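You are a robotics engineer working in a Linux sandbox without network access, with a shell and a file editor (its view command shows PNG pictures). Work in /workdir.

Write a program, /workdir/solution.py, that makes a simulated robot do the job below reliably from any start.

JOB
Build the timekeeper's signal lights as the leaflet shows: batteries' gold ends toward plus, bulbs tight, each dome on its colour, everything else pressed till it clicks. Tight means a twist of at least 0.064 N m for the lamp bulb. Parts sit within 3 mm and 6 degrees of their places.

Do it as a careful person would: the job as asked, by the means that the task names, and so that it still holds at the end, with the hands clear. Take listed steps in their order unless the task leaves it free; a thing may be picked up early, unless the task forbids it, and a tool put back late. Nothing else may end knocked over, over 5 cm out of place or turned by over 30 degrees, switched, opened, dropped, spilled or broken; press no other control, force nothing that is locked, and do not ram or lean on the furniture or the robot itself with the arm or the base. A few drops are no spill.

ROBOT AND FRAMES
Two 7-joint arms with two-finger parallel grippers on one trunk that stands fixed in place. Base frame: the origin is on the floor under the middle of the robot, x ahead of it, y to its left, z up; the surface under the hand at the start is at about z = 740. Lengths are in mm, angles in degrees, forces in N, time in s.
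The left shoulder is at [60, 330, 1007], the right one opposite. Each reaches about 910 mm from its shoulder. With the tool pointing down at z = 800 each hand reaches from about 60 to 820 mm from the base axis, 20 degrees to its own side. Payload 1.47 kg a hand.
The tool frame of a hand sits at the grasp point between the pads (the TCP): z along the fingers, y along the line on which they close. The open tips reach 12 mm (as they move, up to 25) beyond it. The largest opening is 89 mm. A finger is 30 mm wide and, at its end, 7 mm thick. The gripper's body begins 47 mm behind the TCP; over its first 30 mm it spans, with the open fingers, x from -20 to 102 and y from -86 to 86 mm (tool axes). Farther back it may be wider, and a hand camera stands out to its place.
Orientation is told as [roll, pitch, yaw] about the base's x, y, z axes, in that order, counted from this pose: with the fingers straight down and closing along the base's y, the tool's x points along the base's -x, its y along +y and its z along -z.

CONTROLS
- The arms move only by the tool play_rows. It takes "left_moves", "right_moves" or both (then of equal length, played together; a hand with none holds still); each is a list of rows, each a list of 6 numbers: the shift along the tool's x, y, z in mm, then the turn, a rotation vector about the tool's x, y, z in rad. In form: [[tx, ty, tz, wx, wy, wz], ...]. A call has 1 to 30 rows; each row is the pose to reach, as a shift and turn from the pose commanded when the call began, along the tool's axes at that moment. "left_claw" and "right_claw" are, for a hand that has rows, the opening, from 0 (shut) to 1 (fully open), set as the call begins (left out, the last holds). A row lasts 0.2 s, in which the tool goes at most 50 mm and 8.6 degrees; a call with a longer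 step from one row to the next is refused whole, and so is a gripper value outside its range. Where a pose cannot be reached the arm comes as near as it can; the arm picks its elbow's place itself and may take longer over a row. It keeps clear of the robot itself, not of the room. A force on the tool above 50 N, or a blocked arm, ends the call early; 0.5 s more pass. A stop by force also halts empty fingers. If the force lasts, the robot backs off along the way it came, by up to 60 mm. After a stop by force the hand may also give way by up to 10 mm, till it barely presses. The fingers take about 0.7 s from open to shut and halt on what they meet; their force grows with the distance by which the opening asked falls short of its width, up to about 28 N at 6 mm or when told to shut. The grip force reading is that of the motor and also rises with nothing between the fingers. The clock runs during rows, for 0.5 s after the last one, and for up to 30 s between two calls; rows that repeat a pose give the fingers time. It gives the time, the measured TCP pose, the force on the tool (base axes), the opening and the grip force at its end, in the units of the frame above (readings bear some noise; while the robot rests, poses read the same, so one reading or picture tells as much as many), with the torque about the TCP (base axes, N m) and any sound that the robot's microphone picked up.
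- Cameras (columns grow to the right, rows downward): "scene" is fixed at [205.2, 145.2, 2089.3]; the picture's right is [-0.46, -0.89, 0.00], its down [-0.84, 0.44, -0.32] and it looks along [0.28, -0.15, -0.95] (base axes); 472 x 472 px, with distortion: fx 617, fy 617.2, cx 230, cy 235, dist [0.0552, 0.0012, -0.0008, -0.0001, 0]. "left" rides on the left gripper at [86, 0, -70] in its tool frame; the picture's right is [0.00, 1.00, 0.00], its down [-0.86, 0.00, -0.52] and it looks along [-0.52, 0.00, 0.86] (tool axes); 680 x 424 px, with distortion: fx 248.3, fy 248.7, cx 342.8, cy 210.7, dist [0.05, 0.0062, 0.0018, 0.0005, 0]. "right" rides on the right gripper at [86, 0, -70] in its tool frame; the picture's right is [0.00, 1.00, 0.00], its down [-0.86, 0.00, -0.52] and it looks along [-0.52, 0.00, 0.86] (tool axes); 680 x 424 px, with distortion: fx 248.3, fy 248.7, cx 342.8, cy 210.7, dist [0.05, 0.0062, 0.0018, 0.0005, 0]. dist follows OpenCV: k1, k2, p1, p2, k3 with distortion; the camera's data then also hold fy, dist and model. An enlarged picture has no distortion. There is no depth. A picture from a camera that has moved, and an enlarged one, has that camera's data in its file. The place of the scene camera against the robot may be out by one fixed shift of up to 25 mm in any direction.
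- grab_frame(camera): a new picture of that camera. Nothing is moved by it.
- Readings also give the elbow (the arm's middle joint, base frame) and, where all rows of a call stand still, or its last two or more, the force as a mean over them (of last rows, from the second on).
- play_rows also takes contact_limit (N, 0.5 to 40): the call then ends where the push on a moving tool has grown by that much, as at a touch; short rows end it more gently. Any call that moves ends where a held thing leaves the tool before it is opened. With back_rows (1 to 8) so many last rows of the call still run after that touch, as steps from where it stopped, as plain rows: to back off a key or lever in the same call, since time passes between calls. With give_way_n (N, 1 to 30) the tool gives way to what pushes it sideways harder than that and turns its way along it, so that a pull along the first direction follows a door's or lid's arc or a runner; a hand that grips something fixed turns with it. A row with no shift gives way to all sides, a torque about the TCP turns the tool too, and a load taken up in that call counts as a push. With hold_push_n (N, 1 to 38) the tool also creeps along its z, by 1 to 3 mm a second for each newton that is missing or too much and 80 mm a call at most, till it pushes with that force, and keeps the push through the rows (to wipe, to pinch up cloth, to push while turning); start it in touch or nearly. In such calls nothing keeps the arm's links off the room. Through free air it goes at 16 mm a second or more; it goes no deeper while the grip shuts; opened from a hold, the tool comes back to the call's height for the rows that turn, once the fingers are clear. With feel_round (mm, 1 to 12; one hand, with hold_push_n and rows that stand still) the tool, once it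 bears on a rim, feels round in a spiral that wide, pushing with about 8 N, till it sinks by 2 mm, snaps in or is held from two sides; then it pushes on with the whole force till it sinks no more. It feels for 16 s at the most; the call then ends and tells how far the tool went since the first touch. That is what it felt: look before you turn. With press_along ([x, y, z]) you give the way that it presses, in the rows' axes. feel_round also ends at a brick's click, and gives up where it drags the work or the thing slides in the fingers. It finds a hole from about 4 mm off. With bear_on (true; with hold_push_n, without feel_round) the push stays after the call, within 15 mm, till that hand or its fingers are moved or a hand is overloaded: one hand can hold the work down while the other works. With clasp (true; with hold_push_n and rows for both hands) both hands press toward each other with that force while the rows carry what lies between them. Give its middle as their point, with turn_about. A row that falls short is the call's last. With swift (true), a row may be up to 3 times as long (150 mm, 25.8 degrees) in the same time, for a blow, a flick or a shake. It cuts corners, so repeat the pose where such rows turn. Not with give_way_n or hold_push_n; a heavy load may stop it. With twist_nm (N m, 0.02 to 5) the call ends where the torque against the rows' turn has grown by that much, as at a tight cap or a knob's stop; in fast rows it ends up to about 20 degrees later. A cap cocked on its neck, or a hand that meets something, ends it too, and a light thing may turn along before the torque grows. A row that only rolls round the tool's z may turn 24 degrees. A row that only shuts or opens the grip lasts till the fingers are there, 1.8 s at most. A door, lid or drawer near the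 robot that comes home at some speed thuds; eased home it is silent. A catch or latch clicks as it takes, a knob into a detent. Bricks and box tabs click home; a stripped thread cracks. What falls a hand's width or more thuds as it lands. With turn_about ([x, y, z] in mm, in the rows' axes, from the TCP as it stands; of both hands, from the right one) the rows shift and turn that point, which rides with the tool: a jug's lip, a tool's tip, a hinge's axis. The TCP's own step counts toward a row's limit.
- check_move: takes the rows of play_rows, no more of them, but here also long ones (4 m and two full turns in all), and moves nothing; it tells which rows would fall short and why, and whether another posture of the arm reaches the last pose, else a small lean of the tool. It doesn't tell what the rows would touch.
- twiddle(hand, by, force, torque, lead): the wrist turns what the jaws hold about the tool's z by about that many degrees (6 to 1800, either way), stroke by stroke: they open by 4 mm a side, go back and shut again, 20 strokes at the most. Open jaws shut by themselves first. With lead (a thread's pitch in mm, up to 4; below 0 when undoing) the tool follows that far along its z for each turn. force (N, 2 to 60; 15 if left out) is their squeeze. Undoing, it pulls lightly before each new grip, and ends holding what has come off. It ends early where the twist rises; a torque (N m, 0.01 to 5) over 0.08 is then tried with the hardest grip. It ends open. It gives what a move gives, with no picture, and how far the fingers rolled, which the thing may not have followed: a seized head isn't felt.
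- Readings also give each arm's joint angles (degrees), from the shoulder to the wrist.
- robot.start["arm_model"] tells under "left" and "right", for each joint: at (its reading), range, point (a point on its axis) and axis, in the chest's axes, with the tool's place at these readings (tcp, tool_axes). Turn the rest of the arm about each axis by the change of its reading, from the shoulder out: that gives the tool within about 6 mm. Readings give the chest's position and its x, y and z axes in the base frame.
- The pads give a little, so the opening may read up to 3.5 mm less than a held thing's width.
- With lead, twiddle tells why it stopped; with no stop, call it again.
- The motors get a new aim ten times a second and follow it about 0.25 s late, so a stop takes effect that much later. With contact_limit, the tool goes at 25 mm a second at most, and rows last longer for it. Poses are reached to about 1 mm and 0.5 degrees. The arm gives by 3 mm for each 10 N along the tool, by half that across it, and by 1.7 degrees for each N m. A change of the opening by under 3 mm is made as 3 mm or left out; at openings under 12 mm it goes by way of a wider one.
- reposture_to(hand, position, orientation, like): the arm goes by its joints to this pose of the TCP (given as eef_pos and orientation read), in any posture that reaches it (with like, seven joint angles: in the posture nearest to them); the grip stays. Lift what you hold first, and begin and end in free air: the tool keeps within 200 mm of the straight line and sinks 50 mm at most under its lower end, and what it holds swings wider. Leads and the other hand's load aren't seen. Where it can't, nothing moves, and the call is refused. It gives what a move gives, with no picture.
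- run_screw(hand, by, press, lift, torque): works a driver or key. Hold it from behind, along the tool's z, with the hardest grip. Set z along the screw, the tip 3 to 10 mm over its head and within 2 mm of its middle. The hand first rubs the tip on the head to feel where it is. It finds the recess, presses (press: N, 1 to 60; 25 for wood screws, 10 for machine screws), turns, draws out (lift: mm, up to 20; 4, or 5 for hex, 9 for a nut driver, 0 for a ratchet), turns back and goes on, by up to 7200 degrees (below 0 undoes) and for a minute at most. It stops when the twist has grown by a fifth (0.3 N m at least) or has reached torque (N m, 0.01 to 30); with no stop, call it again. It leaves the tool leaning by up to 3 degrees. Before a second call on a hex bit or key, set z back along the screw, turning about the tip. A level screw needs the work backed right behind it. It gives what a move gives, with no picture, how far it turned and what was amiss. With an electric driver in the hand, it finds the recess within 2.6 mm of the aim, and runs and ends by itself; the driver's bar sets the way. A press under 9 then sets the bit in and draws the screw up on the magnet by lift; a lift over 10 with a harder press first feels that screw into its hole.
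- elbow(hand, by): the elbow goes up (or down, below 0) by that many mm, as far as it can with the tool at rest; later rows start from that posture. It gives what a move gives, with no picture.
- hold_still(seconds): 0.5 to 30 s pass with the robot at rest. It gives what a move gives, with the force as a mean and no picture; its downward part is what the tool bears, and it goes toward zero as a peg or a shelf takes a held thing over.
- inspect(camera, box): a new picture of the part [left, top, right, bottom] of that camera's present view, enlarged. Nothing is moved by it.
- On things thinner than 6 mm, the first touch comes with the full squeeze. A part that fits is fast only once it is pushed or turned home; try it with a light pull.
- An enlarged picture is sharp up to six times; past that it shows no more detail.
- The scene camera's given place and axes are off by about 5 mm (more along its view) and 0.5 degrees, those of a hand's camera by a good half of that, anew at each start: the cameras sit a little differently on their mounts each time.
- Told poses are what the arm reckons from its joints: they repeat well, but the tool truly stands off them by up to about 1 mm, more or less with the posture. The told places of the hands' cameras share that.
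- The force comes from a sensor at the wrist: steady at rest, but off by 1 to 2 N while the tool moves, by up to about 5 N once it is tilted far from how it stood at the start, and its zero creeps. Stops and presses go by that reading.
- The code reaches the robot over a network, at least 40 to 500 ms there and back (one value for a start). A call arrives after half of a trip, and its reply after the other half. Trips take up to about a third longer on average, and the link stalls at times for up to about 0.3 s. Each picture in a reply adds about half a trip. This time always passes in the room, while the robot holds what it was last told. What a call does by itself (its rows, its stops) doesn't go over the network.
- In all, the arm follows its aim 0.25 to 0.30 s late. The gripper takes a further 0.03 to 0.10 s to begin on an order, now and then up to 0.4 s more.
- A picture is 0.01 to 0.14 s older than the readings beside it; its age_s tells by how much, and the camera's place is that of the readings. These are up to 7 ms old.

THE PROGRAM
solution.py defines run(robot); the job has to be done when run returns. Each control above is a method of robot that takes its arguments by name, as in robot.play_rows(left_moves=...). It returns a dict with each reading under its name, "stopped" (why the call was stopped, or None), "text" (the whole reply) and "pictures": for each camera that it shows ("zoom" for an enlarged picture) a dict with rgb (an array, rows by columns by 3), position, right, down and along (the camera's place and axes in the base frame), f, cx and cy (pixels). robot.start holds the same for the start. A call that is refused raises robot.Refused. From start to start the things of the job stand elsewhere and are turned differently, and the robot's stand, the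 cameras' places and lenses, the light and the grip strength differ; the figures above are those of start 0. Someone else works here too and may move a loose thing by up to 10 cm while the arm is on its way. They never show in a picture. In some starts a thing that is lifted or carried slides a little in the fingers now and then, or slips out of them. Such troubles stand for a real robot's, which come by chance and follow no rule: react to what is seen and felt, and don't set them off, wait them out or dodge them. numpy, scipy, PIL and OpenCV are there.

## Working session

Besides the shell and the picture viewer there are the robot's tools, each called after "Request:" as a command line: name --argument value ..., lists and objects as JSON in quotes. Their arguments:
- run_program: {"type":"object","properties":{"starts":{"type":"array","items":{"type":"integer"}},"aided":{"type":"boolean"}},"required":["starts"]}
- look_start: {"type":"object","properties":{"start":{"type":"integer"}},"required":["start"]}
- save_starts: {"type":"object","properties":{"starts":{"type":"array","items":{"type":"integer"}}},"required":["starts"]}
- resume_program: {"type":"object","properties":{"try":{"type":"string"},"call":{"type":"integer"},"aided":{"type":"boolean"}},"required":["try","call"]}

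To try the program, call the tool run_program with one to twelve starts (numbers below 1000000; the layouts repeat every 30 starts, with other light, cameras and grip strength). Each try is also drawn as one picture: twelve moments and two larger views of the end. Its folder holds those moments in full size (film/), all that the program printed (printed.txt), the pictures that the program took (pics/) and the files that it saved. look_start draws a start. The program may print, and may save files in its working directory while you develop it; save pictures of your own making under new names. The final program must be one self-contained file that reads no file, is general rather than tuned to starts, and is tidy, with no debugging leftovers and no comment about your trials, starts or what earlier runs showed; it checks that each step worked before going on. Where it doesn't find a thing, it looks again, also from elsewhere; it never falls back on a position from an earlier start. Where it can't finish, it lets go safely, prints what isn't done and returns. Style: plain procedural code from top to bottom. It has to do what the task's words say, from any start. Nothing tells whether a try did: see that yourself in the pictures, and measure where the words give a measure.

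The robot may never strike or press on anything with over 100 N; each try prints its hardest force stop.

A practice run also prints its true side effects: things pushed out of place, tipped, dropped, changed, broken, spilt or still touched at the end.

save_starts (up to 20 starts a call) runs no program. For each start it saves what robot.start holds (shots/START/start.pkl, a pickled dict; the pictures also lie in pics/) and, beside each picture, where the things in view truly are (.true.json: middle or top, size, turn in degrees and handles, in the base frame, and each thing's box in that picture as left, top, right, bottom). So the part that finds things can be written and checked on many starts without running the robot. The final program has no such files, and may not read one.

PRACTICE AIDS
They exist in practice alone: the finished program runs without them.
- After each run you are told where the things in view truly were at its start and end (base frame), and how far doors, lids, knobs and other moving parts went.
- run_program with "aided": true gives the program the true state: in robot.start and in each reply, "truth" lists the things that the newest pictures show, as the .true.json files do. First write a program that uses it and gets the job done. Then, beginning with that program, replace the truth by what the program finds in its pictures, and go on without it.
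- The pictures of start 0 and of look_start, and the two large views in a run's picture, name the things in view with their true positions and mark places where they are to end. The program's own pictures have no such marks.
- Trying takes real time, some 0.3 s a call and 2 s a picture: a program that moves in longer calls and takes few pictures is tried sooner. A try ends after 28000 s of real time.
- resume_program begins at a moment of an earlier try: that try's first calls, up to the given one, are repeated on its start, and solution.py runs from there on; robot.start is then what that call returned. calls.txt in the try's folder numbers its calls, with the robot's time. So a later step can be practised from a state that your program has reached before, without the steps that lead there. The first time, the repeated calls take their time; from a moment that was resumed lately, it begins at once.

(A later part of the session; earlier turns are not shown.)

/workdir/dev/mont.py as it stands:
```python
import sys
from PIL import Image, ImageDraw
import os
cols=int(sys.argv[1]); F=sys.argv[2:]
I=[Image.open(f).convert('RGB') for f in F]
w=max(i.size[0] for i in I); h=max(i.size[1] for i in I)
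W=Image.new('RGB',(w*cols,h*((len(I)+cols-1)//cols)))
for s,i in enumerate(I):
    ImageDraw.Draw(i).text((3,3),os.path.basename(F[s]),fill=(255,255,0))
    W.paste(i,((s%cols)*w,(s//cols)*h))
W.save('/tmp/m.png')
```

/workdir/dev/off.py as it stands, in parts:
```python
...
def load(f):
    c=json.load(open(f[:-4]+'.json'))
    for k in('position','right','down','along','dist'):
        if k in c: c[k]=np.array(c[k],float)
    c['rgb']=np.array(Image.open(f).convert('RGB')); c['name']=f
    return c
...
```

Request:
resume_program --try "runs/008_start0" --call 140 --aided true

```text
start 0: the program ran to its end; ended at 350 s after 55 calls; force stops 0; side effects: none; picture: runs/009_start0/film.png
truly, at the start (base frame, mm): signal case middle [583.0, -53.0, 769.0], turned -91.0 degrees; lamp reflector middle [682.0, -356.0, 748.0], turned 145.0 degrees; lamp reflector middle [415.0, -102.0, 748.0], turned 172.0 degrees; lamp reflector middle [744.0, -224.0, 748.0], turned 76.0 degrees; thick battery middle [440.0, -11.0, 753.0], turned 57.0 degrees; thick battery middle [358.0, 111.0, 753.0], turned -111.0 degrees; battery cover middle [731.0, 246.0, 756.0], turned -51.0 degrees; lamp bulb middle [418.0, -362.0, 752.0], turned -90.0 degrees; lamp bulb middle [539.0, -407.0, 752.0], turned 72.0 degrees; lamp bulb middle [590.0, -332.0, 752.0], turned -179.0 degrees; green dome middle [730.0, -93.0, 767.0], turned -145.0 degrees; amber dome middle [327.0, -171.0, 767.0], turned -44.0 degrees; red dome middle [585.0, 344.0, 767.0], turned 18.0 degrees; button cap middle [461.0, 251.0, 750.0], turned 151.0 degrees; battery rest middle [548.0, 128.0, 745.0], turned -90.0 degrees; bulb holder middle [583.0, -257.0, 750.0], turned -90.0 degrees
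truly, at the end (base frame, mm): signal case middle [583.0, -53.0, 769.0], turned -91.0 degrees; lamp reflector middle [617.0, -136.0, 786.0], turned 140.0 degrees; lamp reflector middle [618.0, 29.0, 786.0], turned 127.0 degrees; lamp reflector middle [617.0, -54.0, 786.0], turned 78.0 degrees; battery cover middle [540.0, -2.0, 795.0], turned -91.0 degrees; lamp bulb middle [539.0, -407.0, 752.0], turned 72.0 degrees; lamp bulb middle [616.0, -135.0, 809.0], turned -151.0 degrees; green dome middle [730.0, -93.0, 767.0], turned -145.0 degrees; amber dome middle [327.0, -171.0, 767.0], turned -44.0 degrees; red dome middle [585.0, 344.0, 767.0], turned 18.0 degrees; button cap middle [538.0, -127.0, 792.0], turned 60.0 degrees; bulb holder middle [583.0, -257.0, 750.0], turned -90.0 degrees; leaflet middle [892.0, -88.0, 873.0], turned -90.0 degrees; battery rest middle [548.0, 128.0, 745.0], turned -90.0 degrees
.6 1.6
go [ 604.8 -331.7  930. ] right -> [604.2, -331.6, 929.4] [-0.1, -15.2, -179.1] F [0.2, -0.3, -0.9] [0.03, 0.06, -0.03] op 27.5 28.3 [] t 283.8 1.2
ik [ 15.  15.   4. 144.  -1. -40.  -1.] 0.0
repo [ 602.9 -140.6  930. ] right -> [602.6, -139.6, 929.8] [0.3, 61.1, -159.7] F [0.2, 0.1, 0.0] [-0.02, 0.12, 0.05] op 27.5 27.6 [] t 287.1 3.9
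go [ 602.9 -140.6  850.8] right -> [602.1, -140.5, 850.5] [0.3, 61.1, -159.8] F [0.1, -0.1, -0.1] [-0.01, 0.1, 0.06] op 27.5 27.9 [] t 288.3 1.7
go [ 602.9 -140.6  828.8] right -> [602.7, -140.3, 838.2] [0.3, 61.0, -159.8] F [0.0, -0.1, -0.1] [0.0, 0.09, 0.05] op 27.5 28.0 ['stopped in row 9 (right hand): the force on the tool changed by as much as was asked; the '] t 290.7 3.2
go [ 602.7 -140.3  838.2] right -> [602.8, -140.2, 838.3] [0.3, 61.0, -159.8] F [0.0, -0.2, -0.1] [0.01, 0.07, 0.06] op 40.5 0.0 [] t 292.3 1.8
go [ 536.9 -164.1  877. ] right -> [537.2, -164.5, 876.8] [0.4, 61.0, -159.8] F [0.1, -0.4, -0.1] [0.02, 0.08, 0.08] op 40.5 0.1 [] t 293.4 0.7
   TRUTH lamp bulb [616.0, -135.0, 814.0] -161.0 0 case [583.0, -53.0, 769.0] -91.0
go [ 536.9 -164.1  930. ] right -> [537.0, -164.6, 930.5] [0.3, 61.0, -159.9] F [-0.1, 0.2, -0.2] [-0.02, 0.06, 0.01] op 40.5 0.1 [] t 295.7 0.7
ik [18. 25.  2. 90. -1. 65. 20.] 0.0
repo [ 616. -135.  930.] right -> [616.4, -134.9, 930.2] [0.1, 0.1, 179.9] F [0.1, -0.3, -0.4] [0.04, 0.01, 0.0] op 40.5 0.0 [] t 298.7 1.9
go [ 616. -135.  875.] right -> [615.5, -134.7, 874.9] [0.1, 0.1, 180.0] F [0.1, 0.0, -0.4] [-0.01, 0.02, 0.0] op 40.5 0.0 [] t 299.9 0.7
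go [ 616. -135.  833.] right -> [616.1, -135.0, 832.4] [0.1, 0.0, 180.0] F [0.1, -0.2, -0.2] [0.01, 0.01, 0.0] op 40.5 0.0 [] t 301.1 0.6
tw right -> [615.6, -135.1, 828.1] [0.6, 0.5, 69.7] F [0.1, -0.2, -0.3] [0.02, 0.02, 0.0] op 41.1 0.0 ['fingers rolled: 659.0', 'strokes: 6', 'stopped: the twist at the wrist rose to the torque asked for'] t 348.7 65.9
, -135.1, 828.1]
right_orientation: [0.6, 0.5, 69.7]
right_ft_force: [0.1, -0.2, -0.3]
right_mean force: [-0.05, -0.28, -0.39]
right_ft_torque: [0.02, 0.02, 0.0]
right_opening: 41.1
right_finger_force: 0.0
right_joint angles: [34.0, 33.2, -17.5, 96.2, 11.9, 53.3, 122.1]
right_elbow: [237.0, -230.0, 1225.0]
chest position: [0.1, 0.2, 1006.9]
chest axes: [[1.0, 0.0, 0.0], [0.0, 1.0, 0.0], [0.0, 0.0, 1.0]]
fingers rolled: 659.0
strokes: 6
stopped: the twist at the wrist rose to the torque asked for
   TRUTH lamp bulb [616.0, -135.0, 809.0] -151.0 0 case [583.0, -53.0, 769.0] -91.0
```

```bash
cd /workdir; grep -v "^ik\|^repo" runs/009_start0/printed.txt | cut -c1-330 | head -32; python3 dev/mont.py 3 $(ls runs/009_start0/pics/*zoom.png); tail -3 runs/009_start0/calls.txt
```

```text
[{'name': 'leaflet', 'centre': [892.0, -88.0, 873.0], 'size': [420.0, 193.0, 265.0], 'yaw': -90.0, 'tilt': 0, 'foot_top_z': [740.0, 1005.0]}]
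go [617.1 -53.8 848.5] right -> [617.2, -54.2, 848.4] [0.1, 0.1, -179.9] F [0.0, -0.2, -0.3] [0.02, 0.01, 0.0] op 32.6 0.0 [] t 229.5 1.0
go [617.1 -53.8 820.5] right -> [616.8, -54.0, 819.5] [0.1, 0.0, -179.9] F [0.2, -0.4, -0.2] [0.05, 0.02, 0.0] op 32.6 0.1 [] t 230.5 1.0
push 10 right -> [618.5, -53.1, 817.9] [-0.1, 0.4, -179.9] F [-2.1, -1.3, 10.4] [0.01, 0.09, 0.01] op 33.3 0.9 [] t 232.1 3.2
push 25 right -> [619.0, -52.4, 818.1] [0.1, 0.3, -180.0] F [-1.5, -0.7, 23.6] [-0.05, 0.19, -0.01] op 30.9 2.1 [] t 234.3 6.2
push 37 right -> [619.1, -51.7, 817.9] [0.6, 0.1, 179.8] F [0.7, 0.7, 33.5] [0.05, 0.14, 0.01] op 31.6 5.7 [] t 236.0 4.5
go [617.1 -53.8 838.5] right -> [613.2, -58.0, 818.2] [0.0, -0.6, 179.5] F [0.1, -0.3, 0.5] [0.03, 0.03, 0.0] op 33.7 0.1 ['stopped in row 1 (right hand): the held thing left the tool; the commanded pose is now the'] t 237.4 3.6
go [617.1 -53.8 838.5] right -> [617.2, -54.0, 838.4] [0.3, -0.3, -179.9] F [0.0, -0.4, -0.3] [0.06, 0.01, 0.0] op 53.7 0.0 [] t 238.7 1.5
go [617.1 -53.8 811.5] right -> [617.3, -54.6, 811.2] [0.3, -0.3, -179.9] F [0.2, -0.2, -0.3] [0.03, 0.03, 0.0] op 53.7 0.0 [] t 239.7 0.8
go [617.1 -53.8 811.5] right -> [617.3, -53.5, 811.4] [0.2, -0.3, -179.9] F [0.3, -0.3, -0.2] [0.06, 0.03, 0.0] op 40.1 27.6 [] t 241.3 2.8
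go [617.1 -53.8 818.5] right -> [617.1, -53.6, 818.1] [0.2, -0.3, -179.9] F [0.0, -0.6, -0.4] [0.07, 0.0, 0.0] op 40.1 27.9 [] t 243.4 3.7
go [617.1 -53.8 811.5] right -> [617.3, -53.6, 811.2] [0.2, -0.3, -179.9] F [0.0, -0.6, 0.3] [0.08, 0.0, 0.01] op 40.1 28.2 [] t 244.5 1.8
go [617.3 -53.6 811.2] right -> [617.3, -53.6, 811.2] [0.2, -0.3, -179.9] F [0.1, -0.6, -0.2] [0.07, 0.02, 0.0] op 53.0 0.0 [] t 246.0 1.8
go [617.7 -53.3 891.2] right -> [616.9, -53.9, 891.1] [0.2, -0.3, -179.9] F [-0.1, -0.6, -0.8] [0.07, -0.01, 0.01] op 53.0 0.0 [] t 247.0 0.9
go [617.7 -53.3 930. ] right -> [617.4, -54.2, 928.4] [0.2, -0.3, -179.9] F [0.0, -0.5, -0.2] [0.06, 0.01, 0.0] op 53.0 0.1 [] t 248.6 1.2
go [ 637.  -397.   832.7] right -> [636.8, -397.1, 832.6] [-0.1, 0.1, -179.9] F [0.0, -0.3, -0.1] [0.02, 0.0, -0.01] op 53.0 0.0 [] t 252.4 1.7
go [ 637.  -397.   832.7] right -> [636.8, -397.1, 833.0] [-0.1, 0.1, -179.9] F [-0.2, -0.1, -0.2] [-0.01, -0.02, 0.0] op 61.2 0.0 [] t 253.4 0.8
go [ 637.  -397.   772.7] right -> [636.9, -396.3, 772.8] [-0.1, 0.1, -179.9] F [0.3, -0.1, -0.3] [0.0, 0.05, 0.0] op 61.2 0.0 [] t 254.8 1.1
go [ 637.  -397.   772.7] right -> [636.9, -396.4, 773.0] [-0.1, 0.1, -179.9] F [0.0, -0.5, -0.2] [0.06, 0.0, 0.0] op 40.5 27.1 [] t 256.4 1.6
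go [ 637.  -397.   872.7] right -> [636.6, -397.5, 872.3] [-0.1, 0.0, -179.9] F [0.1, -0.3, -1.0] [0.03, 0.03, 0.0] op 40.5 28.3 [] t 257.7 1.5
go [ 637. -397.  930.] right -> [637.1, -397.5, 929.6] [-0.1, 0.0, -179.9] F [0.0, -0.3, -0.8] [0.02, 0.01, 0.0] op 40.5 27.5 [] t 258.7 1.5
go [ 616.1 -138.3  834.7] right -> [616.0, -138.3, 834.4] [-0.1, 0.1, -179.9] F [0.1, -0.2, -0.4] [0.02, 0.02, 0.0] op 40.5 28.2 [] t 261.7 1.8
push 16 right -> [616.5, -135.1, 809.1] [0.2, 0.2, -179.6] F [0.0, -0.5, 0.3] [0.03, 0.04, 0.0] op 40.1 26.7 ['the right tool went since the first touch: [-0.9, 2.8, -21.6]', 'stopped in row 2 (right hand): it sank and bears again, or is held from two sides; the com'] t 267.9 13.8
go [ 616.5 -135.1  809.1] right -> [616.5, -135.2, 809.1] [0.2, 0.2, -179.6] F [0.3, -0.1, -0.3] [0.0, 0.05, 0.01] op 53.0 0.0 [] t 269.3 1.7
go [ 616.2 -134.8  889.1] right -> [616.3, -134.8, 889.5] [0.1, 0.3, -179.6] F [0.2, -0.2, -0.1] [0.02, 0.04, 0.01] op 53.0 0.0 [] t 270.5 0.9
   TRUTH lamp reflector [617.0, -136.0, 786.0] 140.0 0 case [583.0, -53.0, 769.0] -91.0
{'name': 'lamp bulb', 'centre': [590.0, -332.0, 752.0], 'size': [28.0, 28.0, 52.0], 'yaw': -179.0, 'tilt': 76, 'foot_top_z': [732.0, 772.0]}
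go [ 616.2 -134.8  930. ] right -> [616.2, -135.0, 929.2] [0.2, 0.2, -179.6] F [-0.1, -0.2, -0.1] [0.01, -0.01, 0.0] op 53.0 0.1 [] t 273.3 1.3
go [ 620.3 -331.5  828.1] right -> [619.9, -331.2, 827.7] [-0.1, -15.2, -179.1] F [0.2, 0.1, -0.4] [-0.02, 0.04, -0.01] op 53.0 0.0 [] t 277.0 1.2
go [ 620.3 -331.5  828.1] right -> [619.9, -331.2, 827.7] [-0.1, -15.2, -179.1] F [-0.1, -0.2, -0.2] [0.02, -0.02, -0.03] op 48.3 0.1 [] t 278.0 0.8
go [ 604.8 -331.7  770.1] right -> [604.5, -331.4, 770.1] [-0.1, -15.2, -179.1] F [0.0, -0.2, -0.4] [0.02, 0.01, -0.02] op 48.3 0.0 [] t 279.4 1.2
go [ 604.8 -331.7  770.1] right -> [604.5, -331.4, 770.1] [-0.1, -15.2, -179.1] F [0.1, -0.3, 0.0] [0.04, 0.02, -0.02] op 27.5 28.4 [] t 281.3 1.9
193 348.7 s twiddle
194 348.8 s grab_frame
195 349.9 s hold_still
```

View /tmp/m.png

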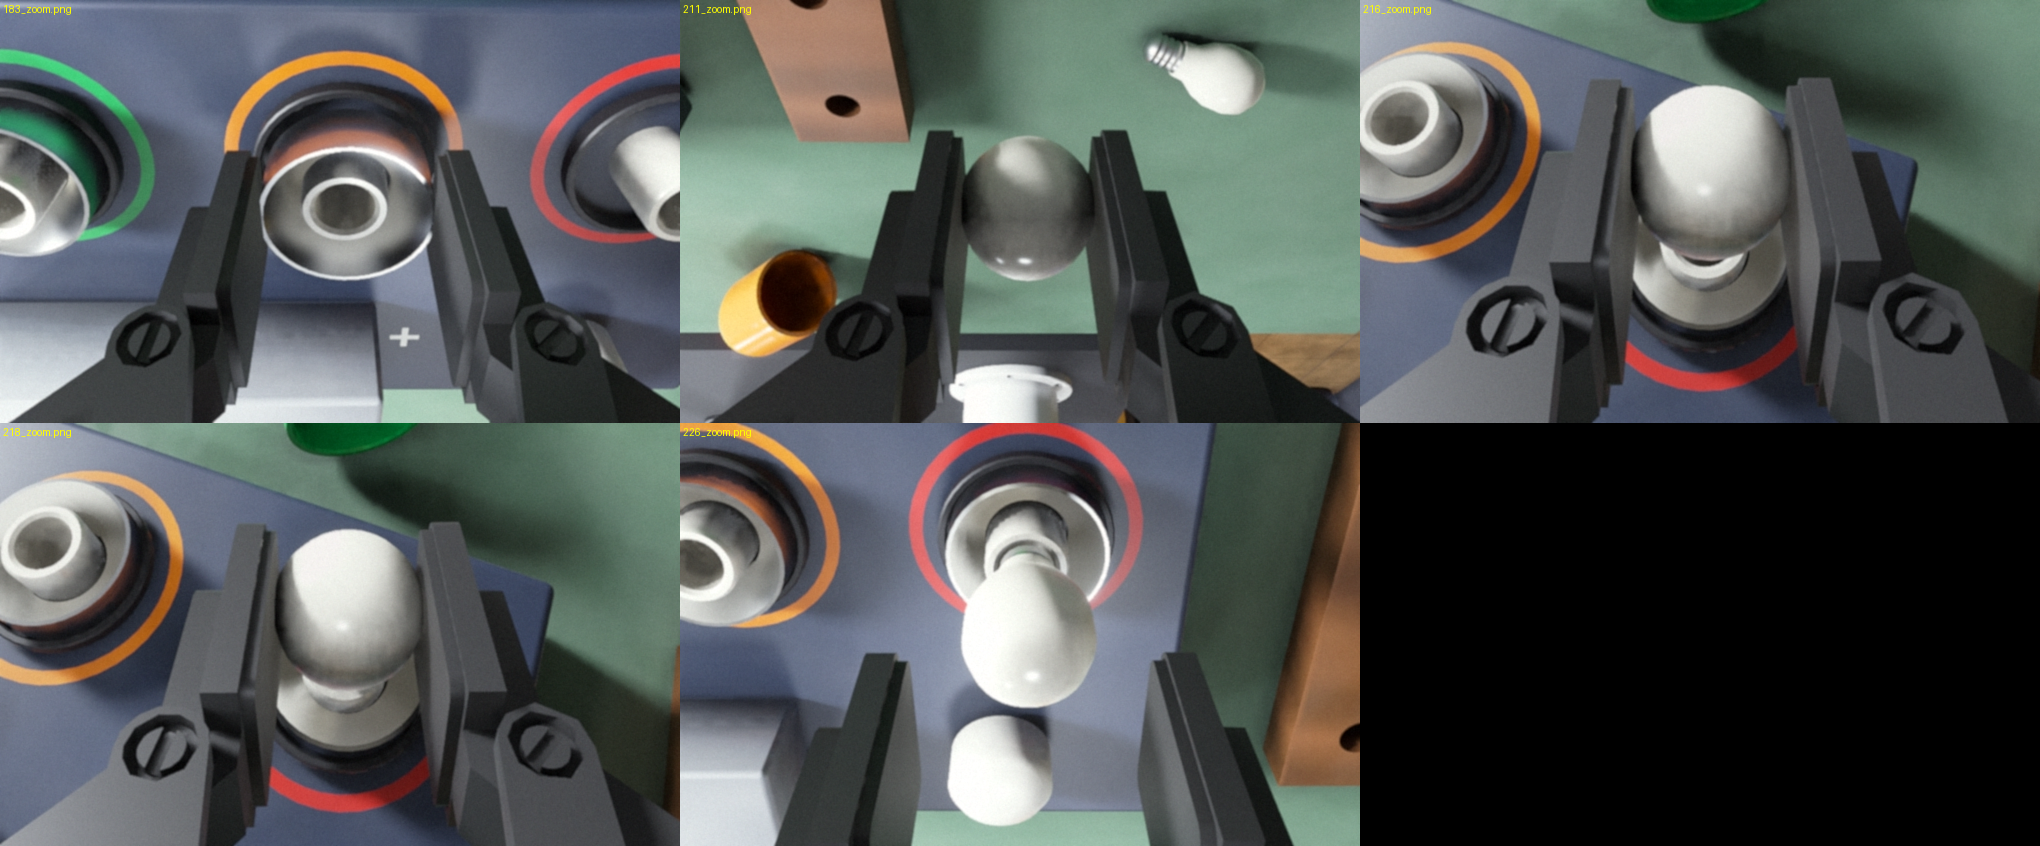

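```bash
cd /workdir; ls; ls dev runs; cat dev/base.py
```

```text
dev
pics
runs
shots
solution.py
start0
dev:
base.py
geo1.py
geo2.py
geo3.py
kin0.py
mont.py
off.py

runs:
003_start0
004_start0
005_start0
006_start0
007_start0
008_start0
009_start0
import math, time, pickle
import numpy as np
import cv2
from scipy.spatial.transform import Rotation as Rot
DOWN = np.diag([-1.0, 1.0, -1.0])
EZ=np.array([0,0,1.0])
def rpy(r,p,y): return Rot.from_euler('xyz',[r,p,y],degrees=True).as_matrix()@DOWN
def rotm(axis,deg): return Rot.from_rotvec(np.array(axis,float)*math.radians(deg)).as_matrix()
S={}; CMD={}; ARM={}; G={}
def note(r):
    for k,v in r.items():
        if k.startswith(('left_','right_')) or k in('clock','truth'): S[k]=v
    return r
def pose(h):
    return np.array(S[h+'_eef_pos'],float), rpy(*S[h+'_orientation'])
def init(robot):
    G['robot']=robot
    note(robot.start)
    st=pickle.load(open('/workdir/shots/0/start.pkl','rb')) if 'arm_model' not in robot.start else robot.start
    for h in('left','right'):
        CMD[h]=pose(h)
        m=st['arm_model'][h]
        P=np.array(m['point'],float); A=np.array(m['axis'],float); A/=np.linalg.norm(A,axis=1)[:,None]
        tcp=np.array(m['tcp'],float); T=np.array(m['tool_axes'],float).T
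        for j in range(7):
            R=rotm(A[j],-m['at'][j])
            P[j+1:]=(P[j+1:]-P[j])@R.T+P[j]; A[j+1:]=A[j+1:]@R.T
            tcp=R@(tcp-P[j])+P[j]; T=R@T
        c=np.array(st['chest position'])
        ARM[h]=dict(P=P+c,A=A,tcp=tcp+c,T=T,lim=np.array(m['range']))
def fk(h,q):
    m=ARM[h]; Rs=Rot.from_rotvec(m['A']*np.radians(q)[:,None]).as_matrix()
    R=np.eye(3); t=np.zeros(3); P=np.zeros((7,3)); A=np.zeros((7,3))
    for j in range(7):
        P[j]=R@m['P'][j]+t; A[j]=R@m['A'][j]
        R=R@Rs[j]; t=P[j]-R@m['P'][j]
    return R@m['tcp']+t,R@m['T'],P,A
def ik(h,p,R,q,iters=60):
    q=np.array(q,float); lim=ARM[h]['lim']; lo=lim[:,0]+4; hi=lim[:,1]-4; lo[3]=26
    mid=np.array([0,20,0,90,0,60,0.]); w=np.array([.3,.3,1,0,1,.3,.3])
    for i in range(iters):
        t,T,P,A=fk(h,q)
        e=np.r_[(p-t)/300,Rot.from_matrix(R@T.T).as_rotvec()]
        J=np.r_[np.cross(A,t-P).T/300,A.T]
        Ji=J.T@np.linalg.inv(J@J.T+1e-3*np.eye(6))
        dq=Ji@e
        if i<iters-12: dq+=(np.eye(7)-Ji@J)@(np.radians(mid-q)*w)*0.3
        dq*=min(1,0.4/max(1e-9,np.abs(dq).max()))
        q=np.clip(q+np.degrees(dq),lo,hi)
    return q,np.linalg.norm(e)*300
def solve(h,p,R):
    best=None
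    for q7 in(-120,0,120):
        sh=ARM[h]['P'][0]; a=math.degrees(math.atan2(p[1]-sh[1],p[0]-sh[0]))*ARM[h]['A'][0][2]
        q,e=ik(h,np.array(p,float),R,[a,20,0,90,0,60,q7])
        c=e*100+np.abs(q[[2,4]]).sum()+abs(q[6])*0.3
        if best is None or c<best[0]: best=(c,q,e)
    return best[1],best[2]
def show(tag,h,r,t):
    extra=[l for l in r['text'].split('\n') if not l.startswith(('left_','right_','chest','clock')) and 'joints allow' not in l and 'stops so far' not in l]
    print(tag,h,'->',S[h+'_eef_pos'],S[h+'_orientation'],'F',S[h+'_ft_force'],S[h+'_ft_torque'],'op',S[h+'_opening'],S[h+'_finger_force'],[e[:90] for e in extra],'t',S['clock'],round(time.time()-t,1))
def go(h,p,R,claw=None,step=45,turn=8,hold=0,**kw):
    p0,R0=CMD[h]; p=np.array(p,float)
    d=R0.T@(p-p0); w=Rot.from_matrix(R0.T@R).as_rotvec()
    n=max(1,math.ceil(np.linalg.norm(d)/step),math.ceil(np.degrees(np.linalg.norm(w))/turn))
    rows=[list(map(float,np.r_[d,w]*(i+1)/n)) for i in range(n)]
    rows+= [rows[-1]]*hold
    a={h+'_moves':rows[:30]}
    if claw is not None: a[h+'_claw']=claw
    t=time.time()
    r=note(G['robot'].play_rows(**a,**kw))
    CMD[h]=(p,R)
    if r['stopped'] or 'out of reach' in r['text']: CMD[h]=pose(h)
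    show('go %s'%np.round(p,1),h,r,t)
    return r
def repo(h,p,R):
    q,e=solve(h,p,R); t=time.time()
    o=Rot.from_matrix(R@DOWN).as_euler('xyz',degrees=True)
    print('ik',np.round(q),round(e,2))
    try:
        r=note(G['robot'].reposture_to(hand=h,position=list(map(float,p)),orientation=list(map(float,o)),like=list(map(float,q))))
    except G['robot'].Refused as x:
        print('refused',x); return None
    CMD[h]=(np.array(p,float),R)
    show('repo %s'%np.round(p,1),h,r,t)
    return r
def thing(name,i=0):
    return [t for t in S['truth'] if t['name']==name][i]
def project(c,X):
    d=np.array(X,float)-c['position']
    x=d@c['right']/(d@c['along']); y=d@c['down']/(d@c['along'])
    if 'dist' in c:
        k1,k2,p1,p2,k3=c['dist']; r2=x*x+y*y; g=1+k1*r2+k2*r2*r2
        x,y=x*g+2*p1*x*y+p2*(r2+2*x*x),y*g+p1*(r2+2*y*y)+2*p2*x*y
    return np.stack([c['f']*x+c['cx'],c.get('fy',c['f'])*y+c['cy']],-1)
def campose(h):
    p,R=pose(h)
    return dict(position=p+R@[86,0,-70],right=R@[0,1,0],down=R@[-.856,0,-.516],along=R@[-.516,0,.856],f=248.3,cx=342.8,cy=210.7,dist=[.05,.0062,0,0,0])
def zoom(h,X,rad):
    c=campose(h); u=project(c,X); s=c['f']*rad/((np.array(X)-c['position'])@c['along'])
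    b=[int(max(0,u[0]-s*1.6)),int(max(0,u[1]-s)),int(min(680,u[0]+s*1.6)),int(min(424,u[1]+s))]
    return G['robot'].inspect(camera=h,box=b)['pictures']['zoom']
def grab(h): return G['robot'].grab_frame(camera=h)['pictures'][h]
def tilted(yaw,tilt):
    # camera side toward heading yaw, raised by tilt
    return rotm(EZ,yaw)@rotm([0,1,0],-tilt)@rpy(0,0,180)
def view(h,X,yaw,tilt,dist,up=10):
    R=tilted(yaw,tilt); a=math.radians(31.1-up)
    d=R@[-math.sin(a),0,math.cos(a)]
    p=np.array(X,float)-d*dist-R@[86,0,-70]
    return p,R
def visit(h,p,R):
    c=CMD[h]
    go(h,[c[0][0],c[0][1],max(c[0][2],930)],c[1])
    repo(h,[p[0],p[1],max(930,p[2])],R)
    go(h,p,R,hold=1)
def ext(w): return 12+math.sqrt(55**2-(35.465-(88.7-w)/2)**2)-42.04
CASE=dict(p=np.array([582.5,-53.4,0]),yaw=-90.7)
def incase(x,y,z): return CASE['p']+rotm(EZ,CASE['yaw'])@[x,y,z]
def hd(deg): return np.array([math.cos(math.radians(deg)),math.sin(math.radians(deg)),0])
def near(name,p):
    L=[t for t in S['truth'] if t['name']==name]
    return min(L,key=lambda t:np.linalg.norm(np.array(t['centre'])[:2]-np.array(p)[:2]))
def tell(name,p):
    grab('scene'); note(G['robot'].hold_still(seconds=0.5))
    t=near(name,p); print('   TRUTH',name,t['centre'],t['yaw'],t['tilt'],'case',thing('signal case')['centre'],thing('signal case')['yaw'])
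def pick(h,p,R,w,claw=0):
    p=np.array(p,float)
    visit(h,p-R[:,2]*60,R)
    go(h,p-R[:,2]*60,R,claw=min(1,(w+20)/88.7))
    go(h,p,R,step=20,hold=1)
    go(h,p,R,claw=claw,hold=3)
    go(h,p+[0,0,100],R)
def push(h,f,n=8,**kw):
    t=time.time()
    r=note(G['robot'].play_rows(**{h+'_moves':[[0]*6]*n},hold_push_n=f,**kw))
    CMD[h]=pose(h); show('push %s'%f,h,r,t); return r
def let(h,w,up=80):
    p,R=pose(h); CMD[h]=(p,R)
    go(h,p,R,claw=min(1,(w+12)/88.7),hold=2)
    go(h,p-R[:,2]*up,R)
```

```bash
cd /workdir; cat dev/off.py dev/mont.py; diff <(cat dev/base.py) solution.py | head -120
```

```text
import json, glob, os, math
import numpy as np, cv2
from PIL import Image
from scipy.spatial.transform import Rotation as Rot
np.set_printoptions(precision=2,suppress=True,linewidth=170)
def load(f):
    c=json.load(open(f[:-4]+'.json'))
    for k in('position','right','down','along','dist'):
        if k in c: c[k]=np.array(c[k],float)
    c['rgb']=np.array(Image.open(f).convert('RGB')); c['name']=f
    return c
def axes(c): return np.stack([c['right'],c['down'],c['along']],1)
def fixed(c,m):
    R=axes(c); c=dict(c)
    c['position']=c['position']+R@m[:3]
    R=R@Rot.from_rotvec(np.radians(m[3:6])).as_matrix()
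    c['right'],c['down'],c['along']=R.T
    return c
def project(c,X):
    d=np.array(X,float)-c['position']
    x=d@c['right']/(d@c['along']); y=d@c['down']/(d@c['along'])
    if 'dist' in c:
        k1,k2,p1,p2,k3=c['dist']; r2=x*x+y*y; g=1+k1*r2+k2*r2*r2
        x,y=x*g+2*p1*x*y+p2*(r2+2*x*x),y*g+p1*(r2+2*y*y)+2*p2*x*y
    return np.stack([c['f']*x+c['cx'],c.get('fy',c['f'])*y+c['cy']],-1)
def ray(c,u):
    u=np.array(u,float).reshape(-1,1,2)
    K=np.array([[c['f'],0,c['cx']],[0,c.get('fy',c['f']),c['cy']],[0,0,1]])
    x=cv2.undistortPoints(u,K,np.array(c.get('dist',np.zeros(5)),float)).reshape(-1,2)
    d=np.c_[x,np.ones(len(x))]@axes(c).T
    return d/np.linalg.norm(d,axis=1)[:,None]
def onplane(c,u,z):
    d=ray(c,u); return c['position']+d*((z-c['position'][2])/d[:,2])[:,None]
def tri(obs):
    A=np.zeros((3,3)); b=np.zeros(3)
    for c,u in obs:
        d=ray(c,u)[0]; M=np.eye(3)-np.outer(d,d); A+=M; b+=M@c['position']
    return np.linalg.solve(A,b)
import sys
from PIL import Image, ImageDraw
import os
cols=int(sys.argv[1]); F=sys.argv[2:]
I=[Image.open(f).convert('RGB') for f in F]
w=max(i.size[0] for i in I); h=max(i.size[1] for i in I)
W=Image.new('RGB',(w*cols,h*((len(I)+cols-1)//cols)))
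for s,i in enumerate(I):
    ImageDraw.Draw(i).text((3,3),os.path.basename(F[s]),fill=(255,255,0))
    W.paste(i,((s%cols)*w,(s//cols)*h))
W.save('/tmp/m.png')
141a142,173
> def run(robot):
>     init(robot); h='right'
>     print([t for t in S['truth'] if t['name']=='leaflet'])
>     R=tilted(0,0); p=incase(0,34.6,794+ext(32))
>     go(h,p+[0,0,30],R,claw=33/88.7,hold=2); go(h,p+[0,0,2],R,hold=1)
>     for f in(10,25,37): push(h,f,n=5,give_way_n=2)
>     CMD[h]=pose(h); go(h,p+[0,0,20],R); go(h,p+[0,0,20],R,claw=.6,hold=2)
>     go(h,p-[0,0,7],R,hold=1); go(h,p-[0,0,7],R,claw=0,hold=3)
>     go(h,p+[0,0,0],R,step=1,contact_limit=4); zoom(h,p-[0,0,20],50)
>     go(h,p-[0,0,7],R,hold=1); let(h,41)
>     pick(h,[637,-397,740+9+ext(41)],tilted(0,0),41)
>     R=tilted(0,0); p=incase(82+2.5,34.6,778+9+ext(41))
>     visit(h,p+[0,0,24],R)
>     push(h,16,n=2,feel_round=4)
>     let(h,41); tell('lamp reflector',p)
>     # bulb, camera on the globe side
>     t=near('lamp bulb',[590,-332]); print(t)
>     b=hd(t['yaw'])*math.sin(math.radians(76))-EZ*math.cos(math.radians(76))
>     g=np.array(t['centre'])-b*11
>     R=tilted(t['yaw']+180,-15); p=g-R[:,2]*16
>     pick(h,p,R,28); zoom(h,CMD[h][0]+R[:,2]*16,45)
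>     R2=tilted(20,61); g2=incase(82,34.6,798+37)
>     visit(h,g2-R2[:,2]*16+[0,0,8],R2); zoom(h,g2-[0,0,20],45)
>     go(h,g2-R2[:,2]*16-[0,0,14],R2,step=2,contact_limit=3); zoom(h,g2-[0,0,20],45)
>     let(h,28); tell('lamp bulb',g2)
>     R=tilted(0,0); t=near('lamp bulb',g2); g=np.array(t['centre'])+[0,0,11]
>     visit(h,g+[0,0,50],R); zoom(h,g,45)
>     go(h,g+[0,0,8],R,hold=1)
>     for k in range(3):
>         t0=time.time(); r=note(robot.twiddle(hand=h,by=720,force=15,torque=0.075,lead=2.5)); CMD[h]=pose(h); show('tw',h,r,t0); print(r['text'][-500:])
>         tell('lamp bulb',g2)
>         if r['stopped']: break
```

View /workdir/start0/pics/000_scene.png

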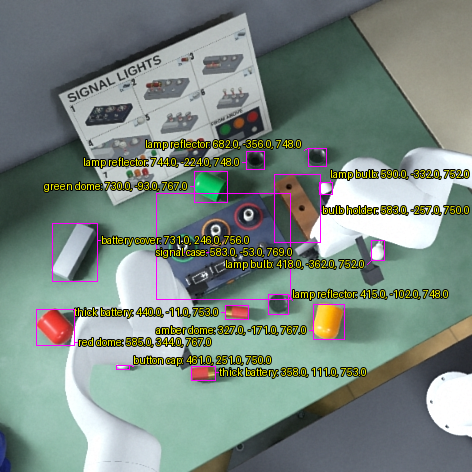

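```bash
cd /workdir; ls shots/0 shots/0/pics; python3 - <<'E'
import json,glob
t=json.load(open(glob.glob('shots/0/pics/*scene*.true.json')[0]))
print(type(t))
for x in (t if isinstance(t,list) else t.get('things',t)): print(x)
E
tail -30 runs/009_start0/printed.txt | cut -c1-300
```

```text
shots/0:
pics
start.pkl

shots/0/pics:
000_left.json
000_left.png
000_left.true.json
000_right.json
000_right.png
000_right.true.json
000_scene.json
000_scene.png
000_scene.true.json
<class 'dict'>
{'name': 'signal case', 'centre': [583.0, -53.0, 769.0], 'size': [260.0, 156.0, 58.0], 'yaw': -91.0, 'tilt': 0, 'foot_top_z': [740.0, 798.0], 'box': [156, 193, 290, 299]}
{'name': 'lamp reflector', 'centre': [682.0, -356.0, 748.0], 'size': [41.0, 41.0, 16.0], 'yaw': 145.0, 'tilt': 0, 'foot_top_z': [740.0, 756.0], 'box': [308, 148, 326, 166]}
{'name': 'lamp reflector', 'centre': [415.0, -102.0, 748.0], 'size': [41.0, 41.0, 16.0], 'yaw': 172.0, 'tilt': 0, 'foot_top_z': [740.0, 756.0], 'box': [268, 294, 288, 314]}
{'name': 'lamp reflector', 'centre': [744.0, -224.0, 748.0], 'size': [41.0, 41.0, 16.0], 'yaw': 76.0, 'tilt': 0, 'foot_top_z': [740.0, 756.0], 'box': [246, 151, 264, 169]}
{'name': 'thick battery', 'centre': [440.0, -11.0, 753.0], 'size': [50.0, 26.0, 26.0], 'yaw': 57.0, 'tilt': 0, 'foot_top_z': [740.0, 765.0], 'box': [225, 305, 248, 319]}
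{'name': 'thick battery', 'centre': [358.0, 111.0, 753.0], 'size': [50.0, 26.0, 26.0], 'yaw': -111.0, 'tilt': 0, 'foot_top_z': [740.0, 765.0], 'box': [191, 366, 215, 380]}
{'name': 'battery cover', 'centre': [731.0, 246.0, 756.0], 'size': [123.0, 41.0, 33.0], 'yaw': -51.0, 'tilt': 0, 'foot_top_z': [740.0, 773.0], 'box': [52, 223, 97, 281]}
{'name': 'lamp bulb', 'centre': [418.0, -362.0, 752.0], 'size': [28.0, 28.0, 52.0], 'yaw': -90.0, 'tilt': 76, 'foot_top_z': [729.0, 774.0], 'box': [371, 240, 384, 260]}
{'name': 'lamp bulb', 'centre': [539.0, -407.0, 752.0], 'size': [28.0, 28.0, 52.0], 'yaw': 72.0, 'tilt': 76, 'foot_top_z': [732.0, 772.0]}
{'name': 'lamp bulb', 'centre': [590.0, -332.0, 752.0], 'size': [28.0, 28.0, 52.0], 'yaw': -179.0, 'tilt': 76, 'foot_top_z': [732.0, 772.0], 'box': [319, 182, 332, 194]}
{'name': 'green dome', 'centre': [730.0, -93.0, 767.0], 'size': [54.0, 54.0, 67.0], 'yaw': -145.0, 'tilt': 90, 'foot_top_z': [740.0, 794.0], 'box': [194, 171, 227, 202]}
{'name': 'amber dome', 'centre': [327.0, -171.0, 767.0], 'size': [54.0, 54.0, 67.0], 'yaw': -44.0, 'tilt': 90, 'foot_top_z': [740.0, 794.0], 'box': [313, 304, 344, 339]}
{'name': 'red dome', 'centre': [585.0, 344.0, 767.0], 'size': [54.0, 54.0, 67.0], 'yaw': 18.0, 'tilt': 90, 'foot_top_z': [740.0, 794.0], 'box': [36, 309, 74, 345]}
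{'name': 'button cap', 'centre': [461.0, 251.0, 750.0], 'size': [32.0, 32.0, 20.0], 'yaw': 151.0, 'tilt': 0, 'foot_top_z': [740.0, 759.0], 'box': [116, 365, 129, 369]}
{'name': 'battery rest', 'centre': [548.0, 128.0, 745.0], 'size': [60.0, 116.0, 10.0], 'yaw': -90.0, 'tilt': 0, 'foot_top_z': [740.0, 750.0]}
{'name': 'bulb holder', 'centre': [583.0, -257.0, 750.0], 'size': [50.0, 170.0, 20.0], 'yaw': -90.0, 'tilt': 0, 'foot_top_z': [740.0, 760.0], 'box': [274, 174, 320, 242]}
go [ 604.8 -331.7  870.1] right -> [604.8, -331.5, 869.9] [-0.1, -15.2, -179.1] F [0.0, -0.2, -0.2] [0.02, -0.01, -0.03] op 27.5 27.6 [] t 282.6 1.6
go [ 604.8 -331.7  930. ] right -> [604.2, -331.6, 929.4] [-0.1, -15.2, -179.1] F [0.2, -0.3, -0.9] [0.03, 0.06, -0.03] op 27.5 28.3 [] t 283.8 1.2
ik [ 15.  15.   4. 144.  -1. -40.  -1.] 0.0
repo [ 602.9 -140.6  930. ] right -> [602.6, -139.6, 929.8] [0.3, 61.1, -159.7] F [0.2, 0.1, 0.0] [-0.02, 0.12, 0.05] op 27.5 27.6 [] t 287.1 3.9
go [ 602.9 -140.6  850.8] right -> [602.1, -140.5, 850.5] [0.3, 61.1, -159.8] F [0.1, -0.1, -0.1] [-0.01, 0.1, 0.06] op 27.5 27.9 [] t 288.3 1.7
go [ 602.9 -140.6  828.8] right -> [602.7, -140.3, 838.2] [0.3, 61.0, -159.8] F [0.0, -0.1, -0.1] [0.0, 0.09, 0.05] op 27.5 28.0 ['stopped in row 9 (right hand): the force on the tool changed by as much as was asked; the '] t 290.7 3.2
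go [ 602.7 -140.3  838.2] right -> [602.8, -140.2, 838.3] [0.3, 61.0, -159.8] F [0.0, -0.2, -0.1] [0.01, 0.07, 0.06] op 40.5 0.0 [] t 292.3 1.8
go [ 536.9 -164.1  877. ] right -> [537.2, -164.5, 876.8] [0.4, 61.0, -159.8] F [0.1, -0.4, -0.1] [0.02, 0.08, 0.08] op 40.5 0.1 [] t 293.4 0.7
   TRUTH lamp bulb [616.0, -135.0, 814.0] -161.0 0 case [583.0, -53.0, 769.0] -91.0
go [ 536.9 -164.1  930. ] right -> [537.0, -164.6, 930.5] [0.3, 61.0, -159.9] F [-0.1, 0.2, -0.2] [-0.02, 0.06, 0.01] op 40.5 0.1 [] t 295.7 0.7
ik [18. 25.  2. 90. -1. 65. 20.] 0.0
repo [ 616. -135.  930.] right -> [616.4, -134.9, 930.2] [0.1, 0.1, 179.9] F [0.1, -0.3, -0.4] [0.04, 0.01, 0.0] op 40.5 0.0 [] t 298.7 1.9
go [ 616. -135.  875.] right -> [615.5, -134.7, 874.9] [0.1, 0.1, 180.0] F [0.1, 0.0, -0.4] [-0.01, 0.02, 0.0] op 40.5 0.0 [] t 299.9 0.7
go [ 616. -135.  833.] right -> [616.1, -135.0, 832.4] [0.1, 0.0, 180.0] F [0.1, -0.2, -0.2] [0.01, 0.01, 0.0] op 40.5 0.0 [] t 301.1 0.6
tw right -> [615.6, -135.1, 828.1] [0.6, 0.5, 69.7] F [0.1, -0.2, -0.3] [0.02, 0.02, 0.0] op 41.1 0.0 ['fingers rolled: 659.0', 'strokes: 6', 'stopped: the twist at the wrist rose to the torque asked for'] t 348.7 65.9
, -135.1, 828.1]
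right_orientation: [0.6, 0.5, 69.7]
right_ft_force: [0.1, -0.2, -0.3]
right_mean force: [-0.05, -0.28, -0.39]
right_ft_torque: [0.02, 0.02, 0.0]
right_opening: 41.1
right_finger_force: 0.0
right_joint angles: [34.0, 33.2, -17.5, 96.2, 11.9, 53.3, 122.1]
right_elbow: [237.0, -230.0, 1225.0]
chest position: [0.1, 0.2, 1006.9]
chest axes: [[1.0, 0.0, 0.0], [0.0, 1.0, 0.0], [0.0, 0.0, 1.0]]
fingers rolled: 659.0
strokes: 6
stopped: the twist at the wrist rose to the torque asked for
   TRUTH lamp bulb [616.0, -135.0, 809.0] -151.0 0 case [583.0, -53.0, 769.0] -91.0
```

```bash
cd /workdir; ls runs/006_start0/pics runs/009_start0/pics | head -120
```

```text
runs/006_start0/pics:
000_left.json
000_left.png
000_right.json
000_right.png
000_scene.json
000_scene.png
004_left.json
004_left.png
005_zoom.json
005_zoom.png
007_zoom.json
007_zoom.png
010_zoom.json
010_zoom.png
017_left.json
017_left.png
018_zoom.json
018_zoom.png
019_zoom.json
019_zoom.png
020_zoom.json
020_zoom.png
021_zoom.json
021_zoom.png
026_left.json
026_left.png
027_zoom.json
027_zoom.png
028_zoom.json
028_zoom.png
029_zoom.json
029_zoom.png
031_zoom.json
031_zoom.png
036_left.json
036_left.png
037_zoom.json
037_zoom.png
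038_zoom.json
038_zoom.png
039_zoom.json
039_zoom.png
040_zoom.json
040_zoom.png
045_left.json
045_left.png
046_zoom.json
046_zoom.png
047_zoom.json
047_zoom.png
048_zoom.json
048_zoom.png
049_zoom.json
049_zoom.png
054_zoom.json
054_zoom.png
058_zoom.json
058_zoom.png
063_zoom.json
063_zoom.png
068_zoom.json
068_zoom.png
073_zoom.json
073_zoom.png
082_zoom.json
082_zoom.png
083_zoom.json
083_zoom.png
087_zoom.json
087_zoom.png

runs/009_start0/pics:
183_zoom.json
183_zoom.png
202_scene.json
202_scene.png
211_zoom.json
211_zoom.png
216_zoom.json
216_zoom.png
218_zoom.json
218_zoom.png
221_scene.json
221_scene.png
226_zoom.json
226_zoom.png
230_scene.json
230_scene.png
```

```bash
cd /workdir; python3 dev/mont.py 3 runs/006_start0/pics/0{04_left,05_zoom,07_zoom,17_left,18_zoom,19_zoom,20_zoom,21_zoom,26_left,27_zoom,28_zoom,29_zoom}.png; cp /tmp/m.png /tmp/m1.png; python3 dev/mont.py 3 runs/006_start0/pics/0{36_left,37_zoom,38_zoom,39_zoom,40_zoom,45_left,46_zoom,47_zoom,48_zoom,49_zoom,54_zoom,82_zoom}.png; cp /tmp/m.png /tmp/m2.png
```

```text
(no output)
```

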